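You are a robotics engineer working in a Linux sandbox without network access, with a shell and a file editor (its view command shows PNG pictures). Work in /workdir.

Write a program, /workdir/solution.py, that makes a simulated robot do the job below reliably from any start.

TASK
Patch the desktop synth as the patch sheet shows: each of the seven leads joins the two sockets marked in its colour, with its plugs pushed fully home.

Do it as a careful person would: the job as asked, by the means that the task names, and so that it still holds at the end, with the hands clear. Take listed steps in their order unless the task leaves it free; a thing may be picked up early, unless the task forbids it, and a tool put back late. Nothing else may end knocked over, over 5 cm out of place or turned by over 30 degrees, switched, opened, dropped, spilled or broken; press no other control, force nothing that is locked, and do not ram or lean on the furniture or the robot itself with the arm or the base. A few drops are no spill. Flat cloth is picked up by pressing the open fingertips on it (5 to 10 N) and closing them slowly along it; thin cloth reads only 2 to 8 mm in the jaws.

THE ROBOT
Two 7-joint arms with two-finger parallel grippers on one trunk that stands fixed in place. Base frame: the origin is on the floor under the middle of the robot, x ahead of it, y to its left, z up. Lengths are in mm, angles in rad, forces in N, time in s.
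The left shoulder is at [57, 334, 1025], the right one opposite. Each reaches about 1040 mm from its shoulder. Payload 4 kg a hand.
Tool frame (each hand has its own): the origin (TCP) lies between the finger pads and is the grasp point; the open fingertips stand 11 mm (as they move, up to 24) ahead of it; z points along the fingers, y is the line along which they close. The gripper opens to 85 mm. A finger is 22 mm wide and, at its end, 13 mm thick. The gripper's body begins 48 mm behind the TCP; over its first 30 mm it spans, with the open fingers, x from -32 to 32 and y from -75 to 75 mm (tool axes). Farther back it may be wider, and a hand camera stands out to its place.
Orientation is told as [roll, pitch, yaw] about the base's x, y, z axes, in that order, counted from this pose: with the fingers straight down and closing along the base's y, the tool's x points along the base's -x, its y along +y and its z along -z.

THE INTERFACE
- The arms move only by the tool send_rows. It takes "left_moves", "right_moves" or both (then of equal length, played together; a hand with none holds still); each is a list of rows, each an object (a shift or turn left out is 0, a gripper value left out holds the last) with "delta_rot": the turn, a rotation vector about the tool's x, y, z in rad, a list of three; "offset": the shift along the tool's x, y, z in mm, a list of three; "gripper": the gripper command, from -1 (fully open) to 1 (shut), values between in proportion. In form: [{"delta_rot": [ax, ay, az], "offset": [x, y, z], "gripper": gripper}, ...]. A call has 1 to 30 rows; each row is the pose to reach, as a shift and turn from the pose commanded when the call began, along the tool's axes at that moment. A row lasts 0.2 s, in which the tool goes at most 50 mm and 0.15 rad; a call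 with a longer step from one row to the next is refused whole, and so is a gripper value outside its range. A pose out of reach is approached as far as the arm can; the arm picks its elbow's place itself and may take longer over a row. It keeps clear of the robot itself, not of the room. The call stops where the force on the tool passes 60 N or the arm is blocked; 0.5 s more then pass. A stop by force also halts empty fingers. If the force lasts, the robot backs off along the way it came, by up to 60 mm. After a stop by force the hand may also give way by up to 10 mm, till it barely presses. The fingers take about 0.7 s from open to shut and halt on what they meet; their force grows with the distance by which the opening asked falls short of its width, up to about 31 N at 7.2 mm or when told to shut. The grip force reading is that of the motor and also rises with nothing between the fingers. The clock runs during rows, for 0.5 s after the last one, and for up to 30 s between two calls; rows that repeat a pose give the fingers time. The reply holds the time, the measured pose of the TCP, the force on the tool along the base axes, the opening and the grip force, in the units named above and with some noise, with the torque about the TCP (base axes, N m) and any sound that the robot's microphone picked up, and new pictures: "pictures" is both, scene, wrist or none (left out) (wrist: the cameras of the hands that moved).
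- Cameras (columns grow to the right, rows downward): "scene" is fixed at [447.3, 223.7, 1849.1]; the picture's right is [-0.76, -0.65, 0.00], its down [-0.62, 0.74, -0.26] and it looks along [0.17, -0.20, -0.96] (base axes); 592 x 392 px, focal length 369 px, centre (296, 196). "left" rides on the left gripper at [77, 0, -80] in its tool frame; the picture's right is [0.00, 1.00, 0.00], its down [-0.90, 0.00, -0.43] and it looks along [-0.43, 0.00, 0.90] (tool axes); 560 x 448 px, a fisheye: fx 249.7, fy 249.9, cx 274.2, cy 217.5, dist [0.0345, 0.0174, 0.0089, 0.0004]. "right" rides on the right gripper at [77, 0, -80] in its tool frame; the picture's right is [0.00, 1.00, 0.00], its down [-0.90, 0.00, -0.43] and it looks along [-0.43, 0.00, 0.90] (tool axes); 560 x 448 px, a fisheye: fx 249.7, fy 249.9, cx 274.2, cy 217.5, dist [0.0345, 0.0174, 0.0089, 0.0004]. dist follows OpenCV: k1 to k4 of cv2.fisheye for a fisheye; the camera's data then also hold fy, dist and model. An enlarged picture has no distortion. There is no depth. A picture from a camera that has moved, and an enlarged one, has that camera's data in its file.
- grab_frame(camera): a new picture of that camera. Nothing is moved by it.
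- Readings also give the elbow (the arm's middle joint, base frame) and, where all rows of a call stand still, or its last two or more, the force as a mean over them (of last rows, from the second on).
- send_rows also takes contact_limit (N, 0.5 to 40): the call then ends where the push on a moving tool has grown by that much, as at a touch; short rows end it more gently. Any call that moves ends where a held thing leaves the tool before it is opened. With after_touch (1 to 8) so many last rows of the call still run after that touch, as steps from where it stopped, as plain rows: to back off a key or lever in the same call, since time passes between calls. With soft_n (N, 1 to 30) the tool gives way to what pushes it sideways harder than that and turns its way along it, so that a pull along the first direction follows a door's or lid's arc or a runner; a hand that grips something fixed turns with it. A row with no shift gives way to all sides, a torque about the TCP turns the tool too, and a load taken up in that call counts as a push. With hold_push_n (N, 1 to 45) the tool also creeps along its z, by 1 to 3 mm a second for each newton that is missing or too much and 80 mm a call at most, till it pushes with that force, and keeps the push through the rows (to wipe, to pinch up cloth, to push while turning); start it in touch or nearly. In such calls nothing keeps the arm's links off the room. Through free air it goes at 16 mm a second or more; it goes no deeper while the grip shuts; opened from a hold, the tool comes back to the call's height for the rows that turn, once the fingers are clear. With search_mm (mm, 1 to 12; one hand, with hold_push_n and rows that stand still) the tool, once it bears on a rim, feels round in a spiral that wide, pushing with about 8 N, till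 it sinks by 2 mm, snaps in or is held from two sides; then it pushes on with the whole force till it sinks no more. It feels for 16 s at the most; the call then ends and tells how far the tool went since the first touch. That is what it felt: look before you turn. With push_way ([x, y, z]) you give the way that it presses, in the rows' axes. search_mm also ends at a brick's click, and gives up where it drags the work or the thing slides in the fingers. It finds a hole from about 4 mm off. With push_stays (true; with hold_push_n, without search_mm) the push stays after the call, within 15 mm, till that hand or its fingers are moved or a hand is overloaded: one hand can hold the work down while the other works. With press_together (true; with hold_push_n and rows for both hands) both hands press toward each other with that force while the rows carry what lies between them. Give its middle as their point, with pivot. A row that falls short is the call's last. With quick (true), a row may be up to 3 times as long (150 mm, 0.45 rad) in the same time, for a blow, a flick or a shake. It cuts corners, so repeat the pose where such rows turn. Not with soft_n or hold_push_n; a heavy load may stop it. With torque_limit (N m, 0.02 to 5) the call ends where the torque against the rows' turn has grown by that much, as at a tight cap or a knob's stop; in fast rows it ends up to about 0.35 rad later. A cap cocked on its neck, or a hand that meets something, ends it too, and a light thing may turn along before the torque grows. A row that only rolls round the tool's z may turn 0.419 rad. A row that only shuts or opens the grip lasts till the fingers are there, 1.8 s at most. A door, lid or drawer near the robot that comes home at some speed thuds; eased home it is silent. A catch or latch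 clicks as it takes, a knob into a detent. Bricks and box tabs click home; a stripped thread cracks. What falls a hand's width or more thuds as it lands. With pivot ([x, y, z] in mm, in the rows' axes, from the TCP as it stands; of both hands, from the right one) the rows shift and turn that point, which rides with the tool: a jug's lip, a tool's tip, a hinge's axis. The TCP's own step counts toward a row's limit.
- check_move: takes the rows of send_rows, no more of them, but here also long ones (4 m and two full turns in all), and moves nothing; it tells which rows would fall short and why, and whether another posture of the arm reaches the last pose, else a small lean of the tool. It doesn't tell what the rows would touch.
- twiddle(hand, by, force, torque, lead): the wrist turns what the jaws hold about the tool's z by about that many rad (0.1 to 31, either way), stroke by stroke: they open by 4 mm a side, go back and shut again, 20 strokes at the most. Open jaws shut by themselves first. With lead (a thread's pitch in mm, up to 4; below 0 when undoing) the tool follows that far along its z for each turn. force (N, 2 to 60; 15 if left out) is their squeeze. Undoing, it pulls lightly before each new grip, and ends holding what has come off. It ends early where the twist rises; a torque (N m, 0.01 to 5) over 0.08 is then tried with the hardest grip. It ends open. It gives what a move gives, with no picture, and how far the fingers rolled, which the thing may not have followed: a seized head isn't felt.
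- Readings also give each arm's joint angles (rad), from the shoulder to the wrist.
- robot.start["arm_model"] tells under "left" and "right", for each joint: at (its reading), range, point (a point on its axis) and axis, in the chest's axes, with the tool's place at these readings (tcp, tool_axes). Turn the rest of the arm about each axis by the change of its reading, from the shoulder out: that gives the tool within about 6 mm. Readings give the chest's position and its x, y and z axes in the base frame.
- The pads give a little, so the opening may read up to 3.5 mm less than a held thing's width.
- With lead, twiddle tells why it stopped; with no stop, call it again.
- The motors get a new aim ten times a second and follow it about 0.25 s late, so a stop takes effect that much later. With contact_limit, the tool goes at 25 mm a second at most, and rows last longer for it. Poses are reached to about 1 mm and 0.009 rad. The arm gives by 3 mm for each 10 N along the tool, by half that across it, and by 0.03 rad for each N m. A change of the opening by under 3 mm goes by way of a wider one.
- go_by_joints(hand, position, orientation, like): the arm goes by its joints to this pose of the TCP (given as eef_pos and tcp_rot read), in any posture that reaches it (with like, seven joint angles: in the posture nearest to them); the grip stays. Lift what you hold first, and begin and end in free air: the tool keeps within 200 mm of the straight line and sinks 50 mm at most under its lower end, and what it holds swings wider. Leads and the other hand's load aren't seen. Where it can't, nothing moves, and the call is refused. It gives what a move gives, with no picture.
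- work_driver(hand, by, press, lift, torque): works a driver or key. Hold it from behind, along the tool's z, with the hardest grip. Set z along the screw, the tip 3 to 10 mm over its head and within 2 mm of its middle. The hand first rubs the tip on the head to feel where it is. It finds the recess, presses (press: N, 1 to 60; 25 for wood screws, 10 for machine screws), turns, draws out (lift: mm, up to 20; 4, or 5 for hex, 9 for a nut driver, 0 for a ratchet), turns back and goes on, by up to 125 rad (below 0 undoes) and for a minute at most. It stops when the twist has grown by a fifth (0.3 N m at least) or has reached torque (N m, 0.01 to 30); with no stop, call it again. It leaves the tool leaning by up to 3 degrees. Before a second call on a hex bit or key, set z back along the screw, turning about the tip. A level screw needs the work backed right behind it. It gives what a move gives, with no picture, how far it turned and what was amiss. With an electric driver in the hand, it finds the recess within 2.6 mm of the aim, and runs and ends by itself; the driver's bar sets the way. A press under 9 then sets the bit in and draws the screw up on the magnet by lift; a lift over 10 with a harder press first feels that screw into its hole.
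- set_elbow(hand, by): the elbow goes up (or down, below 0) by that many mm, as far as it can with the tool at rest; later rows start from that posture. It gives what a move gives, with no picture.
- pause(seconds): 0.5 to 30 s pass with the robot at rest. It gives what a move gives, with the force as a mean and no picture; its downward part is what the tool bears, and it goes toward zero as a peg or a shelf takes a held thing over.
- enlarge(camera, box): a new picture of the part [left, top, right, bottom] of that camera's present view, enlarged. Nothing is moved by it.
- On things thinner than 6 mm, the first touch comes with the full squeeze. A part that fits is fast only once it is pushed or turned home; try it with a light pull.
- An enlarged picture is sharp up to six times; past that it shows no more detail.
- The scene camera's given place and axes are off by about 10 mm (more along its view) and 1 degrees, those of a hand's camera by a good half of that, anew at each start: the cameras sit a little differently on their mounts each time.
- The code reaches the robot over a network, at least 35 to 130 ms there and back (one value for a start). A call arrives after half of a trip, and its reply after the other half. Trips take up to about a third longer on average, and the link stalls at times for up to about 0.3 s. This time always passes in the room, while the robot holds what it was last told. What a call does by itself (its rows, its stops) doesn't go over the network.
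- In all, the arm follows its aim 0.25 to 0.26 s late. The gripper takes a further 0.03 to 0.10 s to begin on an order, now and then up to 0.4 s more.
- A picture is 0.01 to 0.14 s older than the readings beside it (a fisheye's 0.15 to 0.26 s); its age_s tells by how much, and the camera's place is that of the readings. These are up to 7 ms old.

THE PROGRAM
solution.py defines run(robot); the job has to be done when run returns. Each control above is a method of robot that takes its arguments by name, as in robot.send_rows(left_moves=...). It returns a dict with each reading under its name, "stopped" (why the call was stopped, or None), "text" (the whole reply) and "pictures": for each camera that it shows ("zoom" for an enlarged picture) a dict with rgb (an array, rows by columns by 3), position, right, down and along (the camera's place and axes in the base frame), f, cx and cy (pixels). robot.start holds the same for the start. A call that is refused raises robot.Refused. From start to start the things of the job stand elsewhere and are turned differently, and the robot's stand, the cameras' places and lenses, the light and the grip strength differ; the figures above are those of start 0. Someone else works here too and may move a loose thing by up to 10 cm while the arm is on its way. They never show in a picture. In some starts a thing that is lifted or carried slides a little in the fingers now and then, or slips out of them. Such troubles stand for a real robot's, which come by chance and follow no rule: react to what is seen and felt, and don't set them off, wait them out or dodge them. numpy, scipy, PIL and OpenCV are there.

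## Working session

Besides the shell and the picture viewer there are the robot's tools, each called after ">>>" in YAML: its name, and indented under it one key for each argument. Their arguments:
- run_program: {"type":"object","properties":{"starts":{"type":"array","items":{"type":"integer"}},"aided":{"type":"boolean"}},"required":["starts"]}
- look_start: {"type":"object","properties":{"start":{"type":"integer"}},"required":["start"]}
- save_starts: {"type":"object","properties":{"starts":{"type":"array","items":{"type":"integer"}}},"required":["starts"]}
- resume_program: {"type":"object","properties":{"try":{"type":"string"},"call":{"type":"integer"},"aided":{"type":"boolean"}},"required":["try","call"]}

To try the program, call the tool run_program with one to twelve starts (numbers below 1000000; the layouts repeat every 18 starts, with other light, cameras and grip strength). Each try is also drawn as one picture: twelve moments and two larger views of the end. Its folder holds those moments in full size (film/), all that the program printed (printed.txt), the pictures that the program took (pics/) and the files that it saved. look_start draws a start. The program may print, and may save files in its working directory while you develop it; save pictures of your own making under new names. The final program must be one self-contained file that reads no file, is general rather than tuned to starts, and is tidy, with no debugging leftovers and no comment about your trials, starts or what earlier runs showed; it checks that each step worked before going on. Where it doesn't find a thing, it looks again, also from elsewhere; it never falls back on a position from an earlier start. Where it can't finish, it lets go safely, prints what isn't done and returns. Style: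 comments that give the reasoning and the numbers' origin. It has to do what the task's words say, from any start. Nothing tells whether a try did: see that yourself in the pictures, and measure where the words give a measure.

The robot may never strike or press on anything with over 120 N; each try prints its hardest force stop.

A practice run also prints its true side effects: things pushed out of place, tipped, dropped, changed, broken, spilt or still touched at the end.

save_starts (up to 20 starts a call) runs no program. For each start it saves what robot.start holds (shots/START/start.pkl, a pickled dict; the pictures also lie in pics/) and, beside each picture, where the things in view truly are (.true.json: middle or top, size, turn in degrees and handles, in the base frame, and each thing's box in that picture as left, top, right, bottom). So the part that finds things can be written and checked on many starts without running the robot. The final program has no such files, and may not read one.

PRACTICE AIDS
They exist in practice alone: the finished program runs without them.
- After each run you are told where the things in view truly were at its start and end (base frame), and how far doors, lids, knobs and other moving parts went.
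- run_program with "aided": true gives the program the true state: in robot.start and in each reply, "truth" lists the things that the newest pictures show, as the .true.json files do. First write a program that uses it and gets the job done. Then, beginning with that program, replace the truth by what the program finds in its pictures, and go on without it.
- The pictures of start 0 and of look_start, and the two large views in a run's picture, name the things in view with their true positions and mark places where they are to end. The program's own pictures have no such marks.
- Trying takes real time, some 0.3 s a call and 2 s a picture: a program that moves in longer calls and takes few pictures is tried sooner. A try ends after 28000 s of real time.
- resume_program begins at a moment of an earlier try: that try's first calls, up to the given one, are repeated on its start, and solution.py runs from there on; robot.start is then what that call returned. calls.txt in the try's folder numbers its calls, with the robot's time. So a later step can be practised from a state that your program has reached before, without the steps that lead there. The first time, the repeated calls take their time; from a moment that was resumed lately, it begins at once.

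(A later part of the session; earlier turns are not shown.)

```bash
cd /workdir/dev; cat p7_hand.py
```

```text
# --------------------------------------------------------------------------- taking leads

# The closed pads reach from 14 mm behind the TCP to 23.5 mm ahead of it and are 22 mm wide.
PAD_CORNER = np.array([11.0, 0.0, 23.5])
PAD_AT = np.array([0.0, 0.0, 15.0])        # where an upright plug's axis crosses the pads
PAD_ON = -26.0                             # that place on the plug: the fingertips end 13 mm above the socket
PICK_HEIGHT = 25.0                         # TCP over the desk: the fingertips stay 1.5 mm clear of it
BARREL_WIDTHS = (12.0, 15.3)               # readings with nothing but a barrel in the jaws
HANG_HEIGHT = 60.0                         # shoulder of a dangling plug over the desk: the pin clears other leads
CARRY_HEIGHT = 110.0                       # shoulder over the sockets: the pin passes over the other plugs
LANE = -103.0                              # the free strip in front of the synth, from the grid's middle


class Handler(Survey):
    """Plugs lie with their pins toward the robot, and no grasp on the desk holds them so that they can
    be stood upright over the synth. So one hand lifts a lead, the other takes the plug that dangles,
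    and the first lets go and takes its own plug anew as it dangles."""

    def __init__(self, robot):
        super().__init__(robot)
        self.held = {}                     # hand: its plug in the tool frame; score 0 marks a doubtful hold
        self.tried = []                    # places where a grasp on the desk has been tried

    # ---- what the hands hold

    def has_barrel(self, h):
        return BARREL_WIDTHS[0] < self.opening(h) < BARREL_WIDTHS[1]

    def close_on(self, h, plug):
        self.grip(h, 0)
        if not self.has_barrel(h):
            raise Trouble(f"the {h} jaws closed to {self.opening(h)} mm, not on a barrel")
        p, R = self.poses[h]
        local = plug.moved(R.T, -R.T @ p)
        self.held[h] = Plug(local.at * [1, 0, 1], local.way * [1, 0, 1], 1.0)     # the pads centre it

    def let_go(self, h, opening):
        self.grip(h, opening)
        self.held.pop(h, None)

    def check_holds(self, colour):
        """The opening tells whether a plug has slid on to its thin end or out of the jaws."""
        for h in list(self.held):
            if self.opening(h) < 1.0:
                below = np.r_[self.poses[h][0][:2], self.room.desk]
                self.lying[colour] = [Plug(below, UP)]
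                del self.held[h]
            elif not self.has_barrel(h):
                self.held[h].score = 0.0

    def pitch(self, h):
        """Degrees between the fingers and the held plug; 90 or -90 as picked from the desk."""
        return np.degrees(np.arctan2(*self.held[h].way[[0, 2]]))

    def well_held(self, h):
        """At a usable angle, with 10 mm of barrel between the pads and the fingertips behind the collar."""
        if h not in self.held or not self.held[h].score:
            return False
        plug = self.held[h]
        gripped = np.all(abs(plug.point(np.arange(BARREL, COLLAR))) < PAD_CORNER + [0, 5, 0], 1).sum()
        return 24 < self.pitch(h) < 54 and gripped >= 10 and (PAD_CORNER - plug.at) @ plug.way < COLLAR

    def plug_in_hand(self, h):
        p, R = self.poses[h]
        return self.held[h].moved(R, p)

    def holding(self, h, at, heading, tilt=0.0):
        """The pose that puts the held plug's shoulder at `at`, upright or with its tail tilted ahead."""
        R = tool_axes(self.pitch(h) - tilt, heading)
        return at - R @ self.held[h].at, R

    def in_lane(self, y, height):
        x0, y0, _, yaw = self.room.synth
        return np.array([x0 + LANE - np.clip(y - y0, -190, 190) * np.tan(yaw), y, self.room.desk + height])

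    def back_off(self, h, distance):
        p, R = self.poses[h]
        self.shift(h, p - distance * R[:, 2], speed=70)

    # ---- picking a lead up

    def crowding(self, view, plug):
        """How much of other leads, or of its own cable, lies where the fingers would close."""
        s, t = np.meshgrid(np.arange(-33, -6, 1.5), np.r_[-32:-9:1.5, 10:33:1.5])
        places = plug.point(s) + t[..., None] * np.cross(UP, plug.way) - 4 * UP
        taken = view.sample(sum(colour_map(view, colour) for colour in COLOURS), places)
        return float(np.mean(taken * np.where(abs(t) < 20, 1.5, 0.6)))

    def pick_pose(self, plug, roll):
        tail = np.degrees(np.arctan2(-plug.way[1], -plug.way[0]))
        return np.r_[plug.point(MIDDLE)[:2], self.room.desk + PICK_HEIGHT], tool_axes(0, tail, roll)

    def best_grasp(self, view, plugs):
        options = []
        for plug, h, roll in itertools.product(plugs, HANDS, (0, 180)):
            p, R = self.pick_pose(plug, roll)
            cost, q = self.posture(h, p + 80 * UP, R, other=(), stay=0.01)
            if cost < UNFIT:
                low = self.arms[h].track(q[None], p, R)[-1]
                parts = (cost, self.burden(h, low, (), hand_gap=-12)[0], 25 * self.crowding(view, plug),
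                         3 * (1 - plug.score), roll / 400, max(0, -SIDE[h] * (p[1] - self.room.synth[1])) / 150,
                         3 * sum(np.linalg.norm(p - place) < 15 for place in self.tried))
                log('   grasp', P3(p), h, roll, P3(parts, 2))
                options.append((sum(parts), len(options), h, plug, roll, q))
        if not options or min(options)[0] >= UNFIT:
            raise Trouble("no plug of the lead can be grasped where it lies")
        return min(options)[2:]

    def see_lying(self, colour):
        """A fresh look at a lead on the desk; if it is not where it was last seen, the desk is searched."""
        y0 = self.room.synth[1]
        spots = [("right", 600, y0 - 100), ("left", 600, y0 + 130), ("left", 670, y0 + 380),
                 ("right", 670, max(y0 - 350, self.room.walls[0] + 190)), ("left", 700, y0 + 620)]
        last = self.lying[colour][0].at[1] if self.lying.get(colour) else y0
        spots.sort(key=lambda spot: abs(spot[2] - last))
        for spot in [None] + spots:
            if spot:
                self.lying[colour] = []
                self.scan(*spot, [colour])
            if self.lying.get(colour):
                middle = np.mean([plug.point(-30) for plug in self.lying[colour]], axis=0)
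                h = "left" if middle[1] > y0 - 20 else "right"
                self.rest(OTHER[h])
                self.open_wide(h)
                if self.view_from(h, middle, 260, (5, 15), (20, 35, 50), above=0.25):
                    view = self.look(h, corners(middle, 115, 115, 0))
                    self.lying[colour] = self.plugs_on_desk(view, colour)
                    if self.lying[colour]:
                        return view
        raise Trouble(f"the {colour} lead was not found")

    def pick(self, colour):
        """Take one plug from the desk, from straight above, and lift it."""
        view = self.see_lying(colour)
        h, chosen, roll, q = self.best_grasp(view, self.lying[colour])
        p, R = self.pick_pose(chosen, roll)
        self.tried.append(p)
        self.rest(OTHER[h])
        self.jump(h, p + 80 * UP, R, q)
        self.grip(h, 36)                   # narrow enough to pass the plug that lies 44 mm beside it
        view = self.look(h, corners(chosen.point(-25), 65, 65, 0))
        near = [plug for plug in self.plugs_on_desk(view, colour) if abs(plug.way @ chosen.way) > 0.9
                and np.linalg.norm(plug.point(MIDDLE) - chosen.point(MIDDLE)) < 20]
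        if not near:
            raise Trouble(f"the {colour} plug is no longer where it was")
        plug = near[0]
        p, R = self.pick_pose(plug.pointed(plug.way * np.sign(plug.way @ chosen.way)), roll)
        self.place(h, p + 22 * UP, R, within=1.5)
        self.shift(h, p, R, contact_limit=8)
        try:
            if self.poses[h][0][2] > p[2] + 5:
                raise Trouble(f"the {h} fingers met something beside the {colour} plug")
            self.close_on(h, plug)
        except Trouble:
            self.grip(h, 36)
            self.back_off(h, 90)
            raise
        self.travel({h: (p + 110 * UP, R)}, speed=80)

    # ---- from hand to hand

    def lean_pose(self, h, p, lean, heading):
        """A pose with the held plug's tail toward the heading, whichever way round it was picked."""
        return p, tool_axes(lean, heading, 180 * (self.pitch(h) < 0))

    def hang_pose(self, h, y, higher=0.0):
        """A pose from which the lead's free plug dangles over the lane at y. The cable leaves the
        held plug's tail and droops; how far out and how far down was measured in pictures."""
        heading = -SIDE[h] * 75
        spot, ahead = self.in_lane(y, HANG_HEIGHT + higher), level(np.radians(heading))
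        if abs(self.pitch(h)) > 65:
            return self.lean_pose(h, spot - 78 * ahead + 270 * UP, 10, heading)
        return self.holding(h, spot - 90 * ahead + 195 * UP, heading, tilt=25)

    def over_synth(self, h):
        x, y, _ = self.room.to_synth(self.plug_in_hand(h).at)
        return x > SYNTH_BOX[0] - 10 and abs(y) < SYNTH_BOX[2] + 10

    def bring_to_lane(self, h, y):
        """Raise the lead till it hangs free before it is carried along the desk."""
        here, R = self.poses[h]
        stop = np.clip(here[1] - SIDE[h] * 40, self.room.walls[0] + 240, 520)
        if self.over_synth(h):
            self.travel({h: (np.r_[here[0] - 40, here[1], self.room.desk + 390], R)}, speed=70)
            poses = [self.hang_pose(h, y, higher=110)]
        elif abs(stop - y) > 60 and here[2] < self.room.desk + 230:
            poses = [self.hang_pose(h, stop)]
        else:
            poses = []
        for p, R in poses + [self.hang_pose(h, y)]:
            if np.linalg.norm(self.poses[h][0] - p) < 8:
                continue
            if self.swivel_for(h, p, R) < 12:
                self.travel({h: (p, R)}, speed=100)
            else:
                self.jump(h, p, R)

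    def see_hanging(self, h, colour, guess, margin, plane=None):
        """The dangling plug, and the normal of the plane in which this picture shows it. One picture
        hardly tells the lean toward the camera, so the `plane` from a picture taken aside is used too."""
        view = self.look(h, guess.box(margin))
        origin = guess.point(MIDDLE)
        normal = unit((origin - view.at) * [1, 1, 0])
        ways = [turn(angle * normal) @ -UP for angle in np.radians([-24, -12, 0, 12, 24])]
        found = find_plugs(view, colour, origin, normal, ways, depths=np.linspace(-1, 1, 7) * 1.3 * margin,
                           allowed=lambda places: np.linalg.norm(places - origin, axis=1) < 1.7 * margin + 20)
        fits = []
        for plug in found[:3]:
            fit = fit_plug(view, plug, lambda at, way: way[:2] / 0.1)
            if plane is not None:
                way = np.cross(plane, across(view.at, fit.at, fit.way)[0])
                fit = fit_plug(view, fit.pointed(way * -np.sign(way[2])),
                               lambda at, way: np.r_[way[:2] / 0.1, way @ plane / 0.008])
            fits.append(fit)
        log('  hanging', h, [(P3(f.point(PAD_ON)), P3(f.way), round(float(p.score), 2), round(float(f.score), 2)) for p, f in zip(found, fits)], truth(self, colour))
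        scores = [plug.score + fit.score for plug, fit in zip(found, fits)]
        if not found or max(scores) < 1.2:
            return None, None
        fit = fits[np.argmax(scores)]
        return fit, across(view.at, fit.at, fit.way)[0]

    def find_hanging(self, h, colour, y, lean):
        """Look for the dangling plug from the outer side, some 35 degrees off the way the hand will come."""
        guess = Plug(self.in_lane(y, HANG_HEIGHT), -UP)
        for inward, back, aside, margin in ((22, 105, 115, 55), (22, 125, 115, 65), (30, 170, 90, 95)):
            R = tool_axes(lean, self.heading(h, guess.at, inward))
            self.jump(h, guess.point(PAD_ON) - back * R[:, 2] + SIDE[h] * aside * R[:, 1], R)
            self.wait(1.5)                 # the swing dies down
            plug, plane = self.see_hanging(h, colour, guess, margin)
            if plug:
                return plug, plane
        return None, None

    def take(self, h, colour, y, lean, plug, plane):
        """Grasp the dangling plug with leaning fingers, the camera below them, once it hangs still."""
        heading = self.heading(h, self.in_lane(y, 0), 22)
        ahead, short, still = level(np.radians(heading)), 32.0, 6.0
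        for _ in range(9):
            # The cable keeps some of its bend. Where that bows toward the hand, the pin points ahead,
            # and the hand has to lean farther or its body would push the cable away.
            bow = np.degrees(np.arcsin(np.clip(plug.way @ ahead, -0.17, 0.17)))
            R = tool_axes(min(lean + max(0.8 * bow, 0), 48) + bow, heading)
            p = plug.point(PAD_ON) - R @ (PAD_AT + [-0.5 * short, 0, short])
            self.travel({h: (p, R)}, opening=56, speed=90)
            seen, _ = self.see_hanging(h, colour, plug, 20, plane)
            if not seen:
                raise Trouble(f"the dangling {colour} plug went out of sight")
            moved = seen.point(PAD_ON) - plug.point(PAD_ON)
            if short:
                plug, was_still, still = seen, np.linalg.norm(moved) < still, 3.0
                if was_still:
                    short = 0.0
                else:
                    self.wait(1.3)
            elif np.linalg.norm(moved) < 4:
                p = seen.point(PAD_ON) - R @ PAD_AT
                if np.linalg.norm(self.poses[h][0] - p) > 2.5:
                    self.shift(h, p, R)
                return self.close_on(h, seen)
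            else:
                lean, short = lean + 5 * (moved @ ahead > 3), 32.0
        raise Trouble(f"the dangling {colour} plug does not keep still")

    def take_dangling(self, colour, y, leans):
        (holder,) = self.held
        h = OTHER[holder]
        if np.linalg.norm(self.poses[holder][0] - self.hang_pose(holder, y)[0]) > 30:
            self.rest(h)
            self.bring_to_lane(holder, y)
        self.open_wide(h)
        plug, plane = self.find_hanging(h, colour, y, leans[h])
        if not plug:
            self.check_holds(colour)
            self.put_down(y)
            raise Trouble(f"no {colour} plug was seen dangling")
        try:
            self.take(h, colour, y, leans[h], plug, plane)
        except Trouble:
            self.grip(h, 85)
            self.back_off(h, 70)
            raise

    def carry(self, y):
        """Both hands, each with a plug, side by side over the lane."""
        self.travel({h: self.holding(h, self.in_lane(y + SIDE[h] * 62, PANEL_HEIGHT + CARRY_HEIGHT + 20),
                                     self.heading(h, self.in_lane(y, 0), 22)) for h in HANDS}, speed=90)

    def release_to_dangle(self, h, y):
        """Bring the plug to where it will hang from the other hand, so that it swings little, and open."""
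        if any(map(self.over_synth, HANDS)):
            self.carry(y)
        heading = self.heading(h, self.in_lane(y, 0), 25)
        p, R = self.lean_pose(h, self.in_lane(y, HANG_HEIGHT + 45) - 15 * level(np.radians(heading)), 35, heading)
        self.travel({h: (p - 18 * R[:, 2], R), OTHER[h]: self.hang_pose(OTHER[h], y)}, speed=90)
        self.let_go(h, 85)
        self.back_off(h, 60)

    def put_down(self, y):
        """Lay the lead that is in the hands along the lane."""
        if len(self.held) == 2:
            self.release_to_dangle(max(HANDS, key=lambda h: abs(self.pitch(h))), y)
        for h in list(self.held):
            self.rest(OTHER[h])
            self.bring_to_lane(h, y)
            low = self.in_lane(y + SIDE[h] * 150, PICK_HEIGHT + 3) - [15, 0, 0]
            self.travel({h: (low + 70 * UP, self.poses[h][1])}, speed=80)
            self.shift(h, low, contact_limit=4)
            self.let_go(h, 40)
            self.back_off(h, 110)
```

```bash
cd /workdir/dev; cat p8_job.py dbg.py e7.py
```

```text
# --------------------------------------------------------------------------- plugging in

ENTRY_DEPTH = 13.0                         # the pin slides freely for 19 mm, then meets the contact spring
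PUSH = 24.0                                # N; the spring gives at about 15 N


class Patcher(Handler):
    """Plugs the leads in, one plug after the other, and puts right what went wrong on the way."""

    def __init__(self, robot):
        super().__init__(robot)
        self.seated = {}                   # socket: colour of the plug that is home in it

    # ---- planning

    def sockets_of(self, colour):
        """Each hand serves the socket on its side."""
        return dict(zip(HANDS, sorted(self.patch[colour], key=lambda k: -self.sockets()[k][1])))

    def lead_order(self):
        """The lane is cleared first; else the order in which the hands pass over the fewest plugs."""
        places, costs = self.sockets(), {}
        for early, late in itertools.permutations(COLOURS, 2):
            costs[early, late] = 5.0 * any(abs(self.room.to_synth(plug.at)[1]) < SYNTH_BOX[2]
                                           for plug in self.lying.get(late, []))
            for (h, k), j in itertools.product(self.sockets_of(late).items(), self.patch[early]):
                back, aside, _ = (places[k] - places[j]) @ turn(-SIDE[h] * 0.7 * UP)
                costs[early, late] += (10 < back < 130) * np.exp(-(aside / 28) ** 2)
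        return min(itertools.permutations(COLOURS),
                   key=lambda order: sum(costs[pair] for pair in itertools.combinations(order, 2)))

    def plan_socket(self, h, k):
        """(lean, heading) for a socket. Steep fingers clear the plugs in front best; far sockets need more lean."""
        socket, options = self.sockets()[k], []
        for lean, inward in itertools.product((34, 37, 40, 43, 46), (15, 22, 30, 40)):
            heading = self.heading(h, socket, inward)
            R = tool_axes(lean, heading)
            p = socket - PAD_ON * UP - R @ PAD_AT
            cost = max(self.posture(h, p + [8, -SIDE[h] * 5, z], R, other=(), stay=0)[0] for z in (0, CARRY_HEIGHT))
            options.append((cost + 0.04 * (lean - 34) + 0.01 * abs(-SIDE[h] * heading - 40), lean, heading))
        if min(options)[0] >= UNFIT:
            raise Trouble(f"the {h} hand cannot reach the socket at {socket.round()}")
        return min(options)[1:]

    # ---- looking

    def measure_in_hand(self, h, colour, view):
        """The plug may have slid between the pads. Its pitch there is hard to see and is left as it was."""
        p, R = view.tool_pose()
        old = self.held[h]
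        slides = np.array(list(itertools.product(np.arange(-14, 14.1), np.arange(-6, 6.1, 1.5))))
        shifts = slides @ [old.way, np.cross([0, 1, 0], old.way)]
        scores = pattern_scores(view, colour, (old.point(MIDDLE) + shifts) @ R.T + p,
                                np.tile(R @ old.way, (len(shifts), 1)))
        slid = old.moved(np.eye(3), shifts[np.argmax(scores - np.sum((slides / [40, 20]) ** 2, 1))])
        fits = []
        for start in (old, slid):
            def prior(at, way):
                return np.r_[((at - p) @ R - start.at * [1, 0, 1]) / [1.5, 1, 1.5], (way @ R - old.way) / 0.008]
            fit = fit_plug(view, start.moved(R, p), prior, lambda points: behind_fingers(view.at, (p, R), points))
            fits.append(fit.moved(R.T, -R.T @ p))
        log('  in hand', h, P3(old.at), P3(old.way), '->', [(P3(k.at), P3(k.way), round(float(k.score), 2)) for k in fits], truth(self, colour))
        fit = fits[int(fits[1].score > fits[0].score + 0.1)]
        self.held[h] = Plug(fit.at, fit.way * [1, 0, 1], fit.score * (fit.score > 0.4))

    def socket_offset(self, view, socket):
        """Where this picture has the nearby rings, against the survey."""
        sockets = self.sockets()
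        near = [k for k in range(16) if k not in self.seated and np.linalg.norm(sockets[k] - socket) < 65]
        seen = ring_pixels(view, sockets[near])
        offsets = [view.on_level(uv, socket[2]) - sockets[near[k]] for k, uv in seen.items()]
        log('  rings', [P3(o[:2]) for o in offsets])
        return np.median(offsets, axis=0) if offsets else np.zeros(3)

    def standing_height(self, view, colour, socket):
        """How far a plug's shoulder stands over this socket; None if no plug is seen upright there."""
        tries = np.array(list(itertools.product((-1, 0, 1), (-1, 0, 1), np.arange(-4, 28, 0.5))))
        scores = pattern_scores(view, colour, socket + tries - MIDDLE * UP, np.tile(-UP, (len(tries), 1)))
        fits = [fit_plug(view, Plug(socket + start, -UP),
                         lambda at, way: np.r_[(at - socket)[:2] / 0.4, way[:2] / 0.005],
                         lambda points: points[..., 2] < socket[2] + 1)
                for start in (np.zeros(3), tries[scores > scores.max() - 0.02].mean(0))]
        log('  standing', colour, round(float(scores.max()), 2), P3(tries[scores > scores.max() - 0.02].mean(0)), [(P3(f.at - socket), round(float(f.score), 2)) for f in fits], truth(self, colour))
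        fit = fits[int(fits[1].score > fits[0].score)]
        return fit.at[2] - socket[2] if fit.score > 0.4 else None

    # ---- one plug

    def depth(self, h, socket):
        return socket[2] - self.plug_in_hand(h).point(TIP)[2]

    def sink(self, h, distance, step, **options):
        """Straight down in short rows, till the force stops it."""
        down = self.poses[h][1].T @ -UP
        rows = [{"offset": (k * down).tolist()} for k in np.linspace(0, distance, int(abs(distance) / step) + 2)[1:]]
        return self.note(self.robot.send_rows(**{h + "_moves": rows}, **options))

    def enter(self, h, aim, heading):
        """Find the hole by light touches. The funnel takes a pin that is 3 mm off, and what is least
        sure is the pitch in the pads: 4 degrees of it move the tip by 3.5 mm."""
        measured = self.held[h]
        for pitch, aside in ((0, 0), (4, 0), (-4, 0), (8, 0), (-8, 0), (0, 2.5), (0, -2.5)):
            self.held[h] = measured.pointed(turn([0, np.radians(pitch), 0]) @ measured.way)
            p, R = self.holding(h, aim + (TIP + 4) * UP, heading)
            self.place(h, p + aside * R[:, 1], R, within=0.8, speed=40)
            self.sink(h, 4 + ENTRY_DEPTH, 2.5, contact_limit=7)
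            log('  entered', pitch, aside, P3(self.plug_in_hand(h).at - aim), P3(self.force(h)))
            if not self.has_barrel(h):
                break
            if self.depth(h, aim) > 7:
                return True
            self.shift(h, p + 2 * UP, speed=40)
        self.held[h] = Plug(measured.at, measured.way, 0.0)
        return False

    def grasp_standing(self, h, plug, lean, heading):
        R = tool_axes(lean, heading)
        self.place(h, plug.point(PAD_ON) - R @ PAD_AT, R, within=0.8, speed=40)
        self.close_on(h, plug)

    def press_home(self, h, colour, socket, lean, heading):
        """Push till the plug snaps in, and see that it is down. A plug that is held askew jams;
        then the fingers take it anew as it stands in the socket."""
        snapped = False
        for attempt in range(4):
            # The arm yields 0.7 mm for each newton, so the rows go far enough to build the force up.
            reply = self.sink(h, TIP - self.depth(h, socket) + 35, 3.0, contact_limit=PUSH + 3 * attempt, **push_mode(self))
            snapped |= "snap" in reply.get("heard", "")
            log('  pushed', h, colour, P3(self.plug_in_hand(h).at - socket), P3(self.force(h)), 'snap', snapped, 'pitch', round(self.pitch(h)), 'heading', round(heading))
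            if self.depth(h, socket) < ENTRY_DEPTH:
                return False
            felt = max(TIP - self.depth(h, socket), 0)
            self.let_go(h, 28)
            seen = self.standing_height(self.look(h, Plug(socket, -UP).box(14)), colour, socket)
            height = felt if seen is None else seen
            if height < (2.5 if snapped else 1.5 if attempt else -np.inf):
                return True
            self.grasp_standing(h, Plug(socket + height * UP, -UP), lean, heading)
        return False

    def leave(self, h):
        """Draw the open fingers back out of the cables, feeling for a snag."""
        p, R = self.poses[h]
        self.shift(h, p - 45 * R[:, 2], contact_limit=8)
        self.travel({h: (p - 120 * R[:, 2] + 20 * UP, R)}, speed=70)

    def lift_out(self, h, socket, heading):
        self.sink(h, -self.depth(h, socket) - 40, 3.0, contact_limit=40)
        if self.depth(h, socket) > -3:
            raise Trouble("the plug does not come out of its socket")
        self.travel({h: self.holding(h, socket + CARRY_HEIGHT * UP, heading)}, speed=60)

    def insert(self, h, colour, k, lean, heading):
        socket = self.sockets()[k]
        self.travel({h: self.holding(h, socket + (TIP + 22) * UP, heading)}, speed=70)
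        view = self.look(h, np.vstack([self.plug_in_hand(h).box(14), corners(socket, 30, 45, 0)]))
        self.measure_in_hand(h, colour, view)
        # The camera's error along its view is mostly shared by the plug and the rings.
        offset, ahead = self.socket_offset(view, socket), level(np.radians(heading))
        aim = socket + offset - 0.6 * ahead * (offset @ ahead)
        if not (self.well_held(h) and self.enter(h, aim, heading)
                and self.press_home(h, colour, aim, lean, heading)):
            self.held[h].score = 0.0
            self.lift_out(h, socket, heading)
            raise Trouble(f"the {colour} plug did not go into its socket")
        self.seated[k] = colour
        self.leave(h)

    def reach_standing(self, h, colour, k, lean, heading):
        """Grasp a plug that stands in a socket."""
        socket, R = self.sockets()[k], tool_axes(lean, heading)
        p = socket - PAD_ON * UP - R @ PAD_AT
        self.grip(h, 28)
        self.jump(h, p - 120 * R[:, 2] + 20 * UP, R)
        self.travel({h: (p - 45 * R[:, 2], R)}, speed=70)
        height = self.standing_height(self.look(h, Plug(socket, -UP).box(16)), colour, socket)
        try:
            if height is None:
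                raise Trouble(f"no {colour} plug is seen in its socket")
            if self.shift(h, p + height * UP, R, contact_limit=8)["stopped"]:
                raise Trouble(f"the {h} fingers met something beside the {colour} plug")
            self.grasp_standing(h, Plug(socket + height * UP, -UP), lean, heading)
        except Trouble:
            self.grip(h, 28)
            self.leave(h)
            raise

    # ---- one lead

    def beside(self, h, socket, heading):
        """Where a hand waits with its plug while the other one works at `socket`: the hands need
        115 mm between them, and the cable reaches that far."""
        return self.holding(h, socket + [-15, SIDE[h] * 118, CARRY_HEIGHT], heading)

    def plug_in(self, colour, hands, sockets, plans):
        """Plug the next plug in; with two to go, the hand that waits is the one nearer the robot's middle."""
        spots = {h: self.sockets()[k] for h, k in sockets.items()}
        h = hands[0] if len(hands) == 1 else HANDS[int(spots["left"][1] + spots["right"][1] > 0)]
        goals = {h: self.holding(h, spots[h] + CARRY_HEIGHT * UP, plans[h][1])}
        if len(hands) == 1:
            self.rest(OTHER[h])
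        else:
            if not all(map(self.over_synth, HANDS)):
                self.carry(np.mean([self.plug_in_hand(k).at[1] for k in HANDS]))
            goals[OTHER[h]] = self.beside(OTHER[h], spots[h], plans[OTHER[h]][1])
        self.travel(goals, speed=90)
        self.insert(h, colour, sockets[h], *plans[h])

    def unplug(self, h, colour, sockets, plans):
        """The lead's other plug was lost or is badly held; this one is drawn to get at it again."""
        other, socket = OTHER[h], self.sockets()[sockets[h]]
        if other in self.held:
            self.travel({other: self.beside(other, socket, plans[other][1])}, speed=70)
        else:
            self.rest(other)
        self.reach_standing(h, colour, sockets[h], *plans[h])
        del self.seated[sockets[h]]
        self.lift_out(h, socket, plans[h][1])

    def patch_lead(self, colour):
        """Take whatever step the lead's present state calls for, till both its plugs are home."""
        sockets = self.sockets_of(colour)
        plans = {h: self.plan_socket(h, k) for h, k in sockets.items()}
        y = np.clip(self.sockets()[self.patch[colour], 1].mean(), -120, 120)
        log('LEAD', colour, sockets, plans, 't', self.state['time'])
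        self.tried, troubles = [], 0
        for _ in range(40):
            self.check_holds(colour)
            to_go = [h for h in HANDS if sockets[h] not in self.seated]
            unready = [h for h in to_go if not self.well_held(h)]
            if not to_go or troubles > 7:
                break
            try:
                if not unready:
                    self.plug_in(colour, to_go, sockets, plans)
                elif len(to_go) == 1:
                    self.unplug(OTHER[to_go[0]], colour, sockets, plans)
                elif not self.held:
                    self.pick(colour)
                elif len(self.held) == 1:
                    self.take_dangling(colour, y, {h: plans[h][0] for h in HANDS})
                else:
                    self.release_to_dangle(max(unready, key=lambda h: abs(self.pitch(h))), y)
            except Trouble as trouble:
                troubles += 1
                log('TROUBLE', colour, trouble, 't', self.state['time'])
        self.put_down(y)
        return not to_go




# ======================= dev only =======================
import pickle as _pk, time as _tm, traceback as _tb
np.set_printoptions(suppress=True, linewidth=220, precision=1)
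_LOG = open('log.txt', 'w')
def log(*a):
    print(*a, file=_LOG); _LOG.flush()
class Spy:
    def __init__(s, robot):
        s.r = robot; s.start = robot.start; s.Refused = robot.Refused; s.n = 0; s.calls = []; s.truth = []
    def __getattr__(s, name):
        f = getattr(s.r, name)
        def call(**kw):
            s.n += 1
            try: r = f(**kw)
            except s.Refused as e:
                log('#%d %s REFUSED %s' % (s.n, name, e)); raise
            if 'truth' in r: s.truth = r['truth']
            s.calls.append((s.n, name, kw, {k: v for k, v in r.items() if k != 'pictures'}))
            hs = [h for h in HANDS if h + '_moves' in kw or kw.get('hand') == h]
            opt = {k: v for k, v in kw.items() if not k.endswith('_moves') and k not in ('position', 'orientation', 'like', 'hand')}
            line = '#%d %s t=%s %s' % (s.n, name, r.get('time', ''), opt or '')
            for h in hs:
                if h + '_eef_pos' in r:
                    line += ' | %s %s F%s w%s q%s e%s' % (h[0], r[h + '_eef_pos'], r[h + '_wrist_force'], r[h + '_width'], [round(a, 2) for a in r[h + '_joint angles']], [int(a) for a in r[h + '_elbow']])
            known = ('time', 'left', 'right', 'chest')
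            extra = [l for l in r.get('text', '').split('\n') if not l.startswith(known) and name not in ('enlarge', 'grab_frame')]
            if name == 'check_move': extra = [r['text']]
            log(line, *extra)
            return r
        return call
def P3(v, n=1): return np.round(np.asarray(v, float), n if np.abs(v).max() > 1.5 else 3).tolist()
def truth(b, colour):
    return ' '.join('T%s/%s' % ([int(k) for k in t['centre']], t.get('tilt')) for t in b.robot.truth if t['name'] == colour + ' synth plug')
_N = [0]
def push_mode(b):
    _N[0] += 1
    return {'soft_n': 3} if _N[0] % 3 == 0 else {}
def run(robot):
    b = Patcher(Spy(robot))
    try:
        b.survey()
        log('synth', b.room.synth.round(3).tolist(), round(b.misfit, 2), 'wall', b.room.walls[0], b.patch)
        log('mounts', [(m.error.round(2).tolist(), m.cast.round(3).tolist()) for m in b.mounts.values()])
        order = b.lead_order()
        log('lying', {c: len(p) for c, p in b.lying.items()}, order)
        for c in order:
            log('RESULT', c, b.patch_lead(c))
        for h in HANDS: b.rest(h)
        for h, dy in (('left', 70), ('right', -70)):
            b.rest(OTHER[h]); b.open_wide(h)
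            b.view_from(h, b.room.synth[:3] + [0, dy, 20], 260, (20, 28), (0, 15), above=0.15)
            v = b.look(h, corners(b.room.synth[:3] + [0, 0, 25], 40, 165, 25))
            for k, c in b.seated.items(): b.standing_height(v, c, b.sockets()[k])
        for h in HANDS: b.rest(h)
    except Exception: log(_tb.format_exc())
    b.robot.enlarge(camera='scene', box=[150, 60, 450, 300])
    _pk.dump(b.robot.calls, open('calls.pkl', 'wb'))
```

```bash
cd /workdir/dev; cat t22.py; echo ------; cat t20.py; echo -----; cat t21.py; echo ----; cat t24.py; echo; cat seg.sh; cat ds.py; cat tl.py
```

```text
exec(open('/workdir/dev/tl.py').read()); exec(open('/workdir/dev/ds.py').read())

def outline_scores(view, colour, origin, way, margin):
    """Match of a plug's outline for all shifts across the line of sight: (scores, shoulder points)."""
    step = 0.7
    side, _ = across(view.at, origin, way)
    s, t = np.meshgrid(np.arange(-60 - margin, 30 + margin, step), np.arange(-8 - margin, 8 + margin, step), indexing="ij")
    points = origin + s[..., None] * way + t[..., None] * side
    logs = np.log(view.sample(view.rgb.astype(np.float32), points) + 12)
    slope = np.linalg.norm(cv2.Sobel(cv2.GaussianBlur(logs, (0, 0), 0.5, sigmaY=3), -1, 1, 0, ksize=1), axis=-1)
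    edge = np.clip((cv2.dilate(slope, np.ones((1, 2))) - 0.5 * cv2.blur(slope, (9, 1))) / (cv2.blur(slope, (9, 1)) + N0), 0, 1) * view.sees(points)
    share = view.sample(colour_map(view, "grey" if colour == "white" else colour), points)
    size = int(2 * margin / step)
    def part(image, a, b, t):
        i, j = int(round(((a + b) / 2 + 60) / step)), int(round((t + 8) / step))
        return cv2.blur(np.float32(image), (1, int((b - a) / step)))[i:i + size, j:j + size]
    parts = [part(edge, a, b, sign * radius) for a, b, radius in ((-35, -20, 7), (-20, -2, 7), (6, 27, 3.1), (-45, -39, 3.6), (-58, -48, 2.2)) for sign in (-1, 1)]
    parts += [part(share, -34, -6, t) for t in (-3.5, 3.5)]
    i, j = int(round(60 / step)), int(round(8 / step))
    return np.mean(np.sqrt(np.abs(parts)), axis=0) ** 2, points[i:i + size, j:j + size]
N0=float(os.environ.get('N0',0.03))
def find_upright(view, colour, guess, margin, tilts=np.arange(-12, 12.1, 3)):
    middle = guess.point(MIDDLE); sight = unit(middle - view.at); normal = unit(sight * [1, 1, 0])
    found = []
    dist = np.linalg.norm(middle - view.at); n = int(np.ceil(1.2 * margin / dist / 0.08))
    for depth, tilt in itertools.product(np.arange(-n, n + 1) * 0.08 * dist, np.radians(tilts)):
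        way = turn(tilt * normal) @ -UP
        scores, points = outline_scores(view, colour, middle + depth * sight - MIDDLE * way, way, margin)
        found.append(Plug(points[np.unravel_index(scores.argmax(), scores.shape)], way, scores.max()))
    best = []
    for plug in sorted(found, key=lambda p: -p.score):
        if all(np.linalg.norm(np.cross(plug.point(MIDDLE) - o.point(MIDDLE), sight)) > 8 for o in best): best.append(plug)
    return best
if __name__ == '__main__':
  rng=np.random.default_rng(0); ims=[]
  data=views('011_start8','hanging')
  for d in data[:int(os.environ.get('N',99))]:
    if sys.argv[1]=='w' and d['n']>445: continue
    r=ast.literal_eval(re.search(r'(\[.*\]) ?(T|$)',d['line'].split(' T[')[0]).group(1))
    if sys.argv[1]=='w' and d['colour']!='white': continue
    if sys.argv[1]!='w' and (d['colour']=='white' or rng.random()<0.6): continue
    v=load(d['path'],*d['mount']); old=r[0] if r else None
    good= old and old[2]+old[3]>1.45
    c=np.array(old[0]) if good else np.array([570,-25,830.])
    far=np.linalg.norm(c-v.at)>190; margin=55 if far or not good else 20
    g=Plug(c-26*UP+rng.uniform(-1,1,3)*margin*0.4*bool(good),-UP)
    t0=time.time(); f=find_upright(v,d['colour'],g,margin); dt=time.time()-t0
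    fits=[fit_plug(v,p,lambda at,way: way[:2]/0.1) for p in f[:2]]
    print(d['n'],d['colour'],margin,'%.1fs'%dt,'old',old and (old[0],old[2:]),'new',[(np.round(k.point(-26)).tolist(),round(float(p.score),2),round(float(k.score),2)) for p,k in zip(f,fits)])
    ims.append(cv2.resize(draw(v,fits[:1]),(280,280),interpolation=cv2.INTER_AREA))
  while len(ims)%6: ims.append(ims[0]*0)
  show('a',np.vstack([np.hstack(ims[i:i+6]) for i in range(0,len(ims),6)]))
------
import sys,pickle; sys.path.insert(0,'/workdir')
import os; os.chdir('/tmp')
from solution import *
class Fake:
    Refused=Exception
    def __init__(s,n): s.start=pickle.load(open(f'/workdir/shots/{n}/start.pkl','rb'))
for n in range(18):
    b=Patcher(Fake(n)); out=[]
    for h in HANDS:
        p=np.array([480,SIDE[h]*270,1060.]); R=tool_axes(20,b.heading(h,p,30))
        c,q=b.posture(h,p,R); now=b.joints(h)
        out.append((h,P3(b.poses[h][0],0),P3(now,2),P3(q,2),round(b.path_gap(h,now,q))))
    print(n,*out[0][1:],out[1][-1])
-----
import sys,pickle; sys.path.insert(0,'/workdir')
import os; os.chdir('/tmp')
from solution import *
class Fake:
    Refused=Exception
    def __init__(s,n): s.start=pickle.load(open(f'/workdir/shots/{n}/start.pkl','rb'))
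b=Patcher(Fake(3)); b.room.synth=np.array([722,0,795,0.]); b.room.walls[0]=-460
for h in HANDS:
  for x in (587,620):
    spot=np.array([x,0,910.])
    for hd in (45,60,75):
        ahead=level(np.radians(-SIDE[h]*hd)); out=[]
        for lean,off,up,roll in ((10,78,270,0),(30,88,250,0),(30,88,250,180),(40,91,240,0),(14,76,226,0),(24,66,222,0)):
            p=spot-off*ahead+up*UP; R=tool_axes(lean,-SIDE[h]*hd,roll)
            c,q=b.posture(h,p,R,other=(),stay=0); out.append((round(float(c),2),P3(q[[2,3,5]]) if q is not None else None))
        print(h,x,hd,*out)
    for lean in (38,45,55):
        out=[]
        for inw in (10,22,35):
            R=tool_axes(lean,b.heading(h,spot,inw)); p=spot-PAD_ON*UP-R@PAD_AT
            c,q=b.posture(h,p,R,other=(),stay=0); out.append((round(float(c),2),P3(q,2) if q is not None else None))
        print('  take',lean,*out)
----
exec(open('/workdir/dev/tl.py').read())
rec=[]
for run in sys.argv[1:]:
    calls=pickle.load(open(f'/workdir/runs/{run}/calls.pkl','rb')); cmd={}; prev={}
    for n,name,kw,r in calls:
        if r.get('time',0)>600: break
        for h in HANDS:
            moved=None
            if name=='go_by_joints' and kw['hand']==h:
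                cmd[h]=(np.array(kw['position']),Rotation.from_euler('xyz',kw['orientation']).as_matrix()@TOOL_ZERO); moved=np.zeros(3); prev.pop(h,None)
            elif name=='send_rows' and h+'_moves' in kw and h in cmd:
                row=kw[h+'_moves'][-1]; p,R=cmd[h]; moved=R@np.array(row.get('offset',[0,0,0])); cmd[h]=(p+moved,R@turn(row.get('delta_rot',[0,0,0])))
                if r['stopped']: cmd.pop(h); prev.pop(h,None); continue
            if moved is not None:
                e=np.array(r[h+'_eef_pos'])-cmd[h][0]; Rm=Rotation.from_euler('xyz',r[h+'_tcp_rot']).as_matrix()@TOOL_ZERO; er=rotvec(Rm@cmd[h][1].T)
                if np.linalg.norm(r[h+'_wrist_force'])<2.5 and np.linalg.norm(e)<8: rec.append((name,moved,e,prev.get(h),er,len(kw.get(h+'_moves',[])),'contact_limit' in kw,run,n))
                prev[h]=e
def st(nm,sel):
    E=np.array([r[2] for r in sel]); print(nm,len(sel),'mean',E.mean(0),'std',E.std(0),'rot std mrad',1000*np.array([r[4] for r in sel]).std(0))
    P=[(r[2],r[3]) for r in sel if r[3] is not None]
    if len(P)>5:
        a,b=np.array([p[0] for p in P]),np.array([p[1] for p in P]); print('   corr with prev',[round(np.corrcoef(a[:,i],b[:,i])[0,1],2) for i in range(3)],'diff std',(a-b).std(0))
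    D=np.array([unit(r[1]) for r in sel]); print('   along motion',np.sum(E*D,1).mean().round(2))
L=lambda r:np.linalg.norm(r[1])
st('joints',[r for r in rec if r[0]!='send_rows'])
rows=[r for r in rec if r[0]=='send_rows']
st('still',[r for r in rows if L(r)==0]); st('<4',[r for r in rows if 0<L(r)<4]); st('4-30',[r for r in rows if 4<L(r)<30 and not r[6]]); st('>30',[r for r in rows if 30<L(r) and not r[6]]); st('limited',[r for r in rows if r[6]])
for r in rec[150:185]: print(r[8],r[0][:4],r[5],r[1],r[2],1000*r[4])

#!/bin/bash
# seg.sh RUN colour [nth trouble]  : log from LEAD colour to its first TROUBLE/RESULT
awk -v c="$2" -v n="${3:-1}" '$0 ~ "^LEAD "c {f=1} f{print} (f && ($0 ~ "^TROUBLE" || $0 ~ "^RESULT")){k++; if(k>=n)exit}' runs/$1/log.txt | sed 's/ q\[[^]]*\] e\[[^]]*\]//g; s/np.float64//g; s/send_rows/rows/; s/go_by_joints/joints/' | grep -v -E "enlarge|pause|   grasp" | cut -c1-${4:-200}
# dataset of logged views: yields dict(run, colour, kind, hand, path, line, mounts)
import re,subprocess,ast
def views(run, kind, until=None):
    m=dict((int(a),(b,c)) for a,b,c in re.findall(r'#(\d+)=(\d+)\((.)\)',subprocess.run(['python','/workdir/dev/pl.py',f'/workdir/runs/{run}'],capture_output=True,text=True).stdout))
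    colour=None; last=None; out=[]; synth=None; mounts=None
    for l in open(f'/workdir/runs/{run}/log.txt'):
        if l.startswith('LEAD'):
            colour=l.split()[1]
            if colour==until: break
        if l.startswith('synth'): synth=ast.literal_eval(re.search(r'\[[^]]*\]',l).group(0))
        if l.startswith('mounts'): mounts=dict(zip('lr',ast.literal_eval(l[7:])))
        k=re.match(r'#(\d+) enlarge',l)
        if k: last=int(k.group(1))
        if l.startswith('  '+kind) and last in m:
            pic,h=m[last]; out.append(dict(run=run,colour=colour,n=last,hand=h,path=f'/workdir/runs/{run}/pics/{pic}_zoom',line=l,mount=mounts[h],synth=synth))
    return out
import json,pickle,sys,glob,time,os
for f in ('p1_base','p2_arm','p3_view','p4_plug','p4b_sheet'):
    if os.path.exists(f'/workdir/dev/{f}.py'): exec(open(f'/workdir/dev/{f}.py').read())
np.set_printoptions(suppress=True,linewidth=200,precision=2)
def load(path,err=None,cast=None):
    d=json.load(open(path+'.json')); d['rgb']=cv2.imread(path+'.png')[...,::-1].copy(); m=Mount()
    if err is not None: m.error=np.array(err)
    if cast is not None: m.cast=np.array(cast)
    return View(d,m)
def show(name,im): cv2.imwrite(f'/workdir/v/{name}.png',np.clip(im,0,255).astype(np.uint8)[...,::-1] if im.ndim==3 else np.clip(im,0,255).astype(np.uint8))
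def tri(vs,uvs):
    rs=[(v.at,v.rays(uv)) for v,uv in zip(vs,uvs)]
    M=sum(np.eye(3)-np.outer(d,d) for o,d in rs); b=sum((np.eye(3)-np.outer(d,d))@o for o,d in rs); return np.linalg.solve(M,b)
def draw(view,plugs,sc=1,label=True):
    im=cv2.resize(view.rgb,None,fx=sc,fy=sc,interpolation=cv2.INTER_CUBIC); im=(255*(im/255.)**.8).astype(np.uint8)
    for p in plugs:
        pts,_=plug_edges(view.at,p.at,p.way)
        for u in ((view.project(pts.reshape(-1,3))+.5)*sc-.5)[::1 if sc>1 else 2]:
            if 0<=u[0]<im.shape[1]-1 and 0<=u[1]<im.shape[0]-1: im[int(round(u[1])),int(round(u[0]))]=(0,255,255)
        u=(view.project(p.point(TIP))*sc).astype(int)
        if label: cv2.putText(im,'%.2f'%p.score,(int(u[0])-15,int(u[1])-3),0,.45,(255,255,255),1)
    return im
```

```bash
cd /workdir; ls runs | tail -12; ls runs/011_start8 | head -20; dev/seg.sh runs/011_start8 green 0 210 | head -70
```

```text
007_start3
007_start8
008_start12
008_start3
009_start3
010_start12
011_start0
011_start12
011_start15
011_start16
011_start3
011_start8
calls.pkl
calls.txt
film
film.png
log.txt
pics
printed.txt
solution.pyawk: fatal: cannot open file `runs/runs/011_start8/log.txt' for reading: No such file or directory
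```

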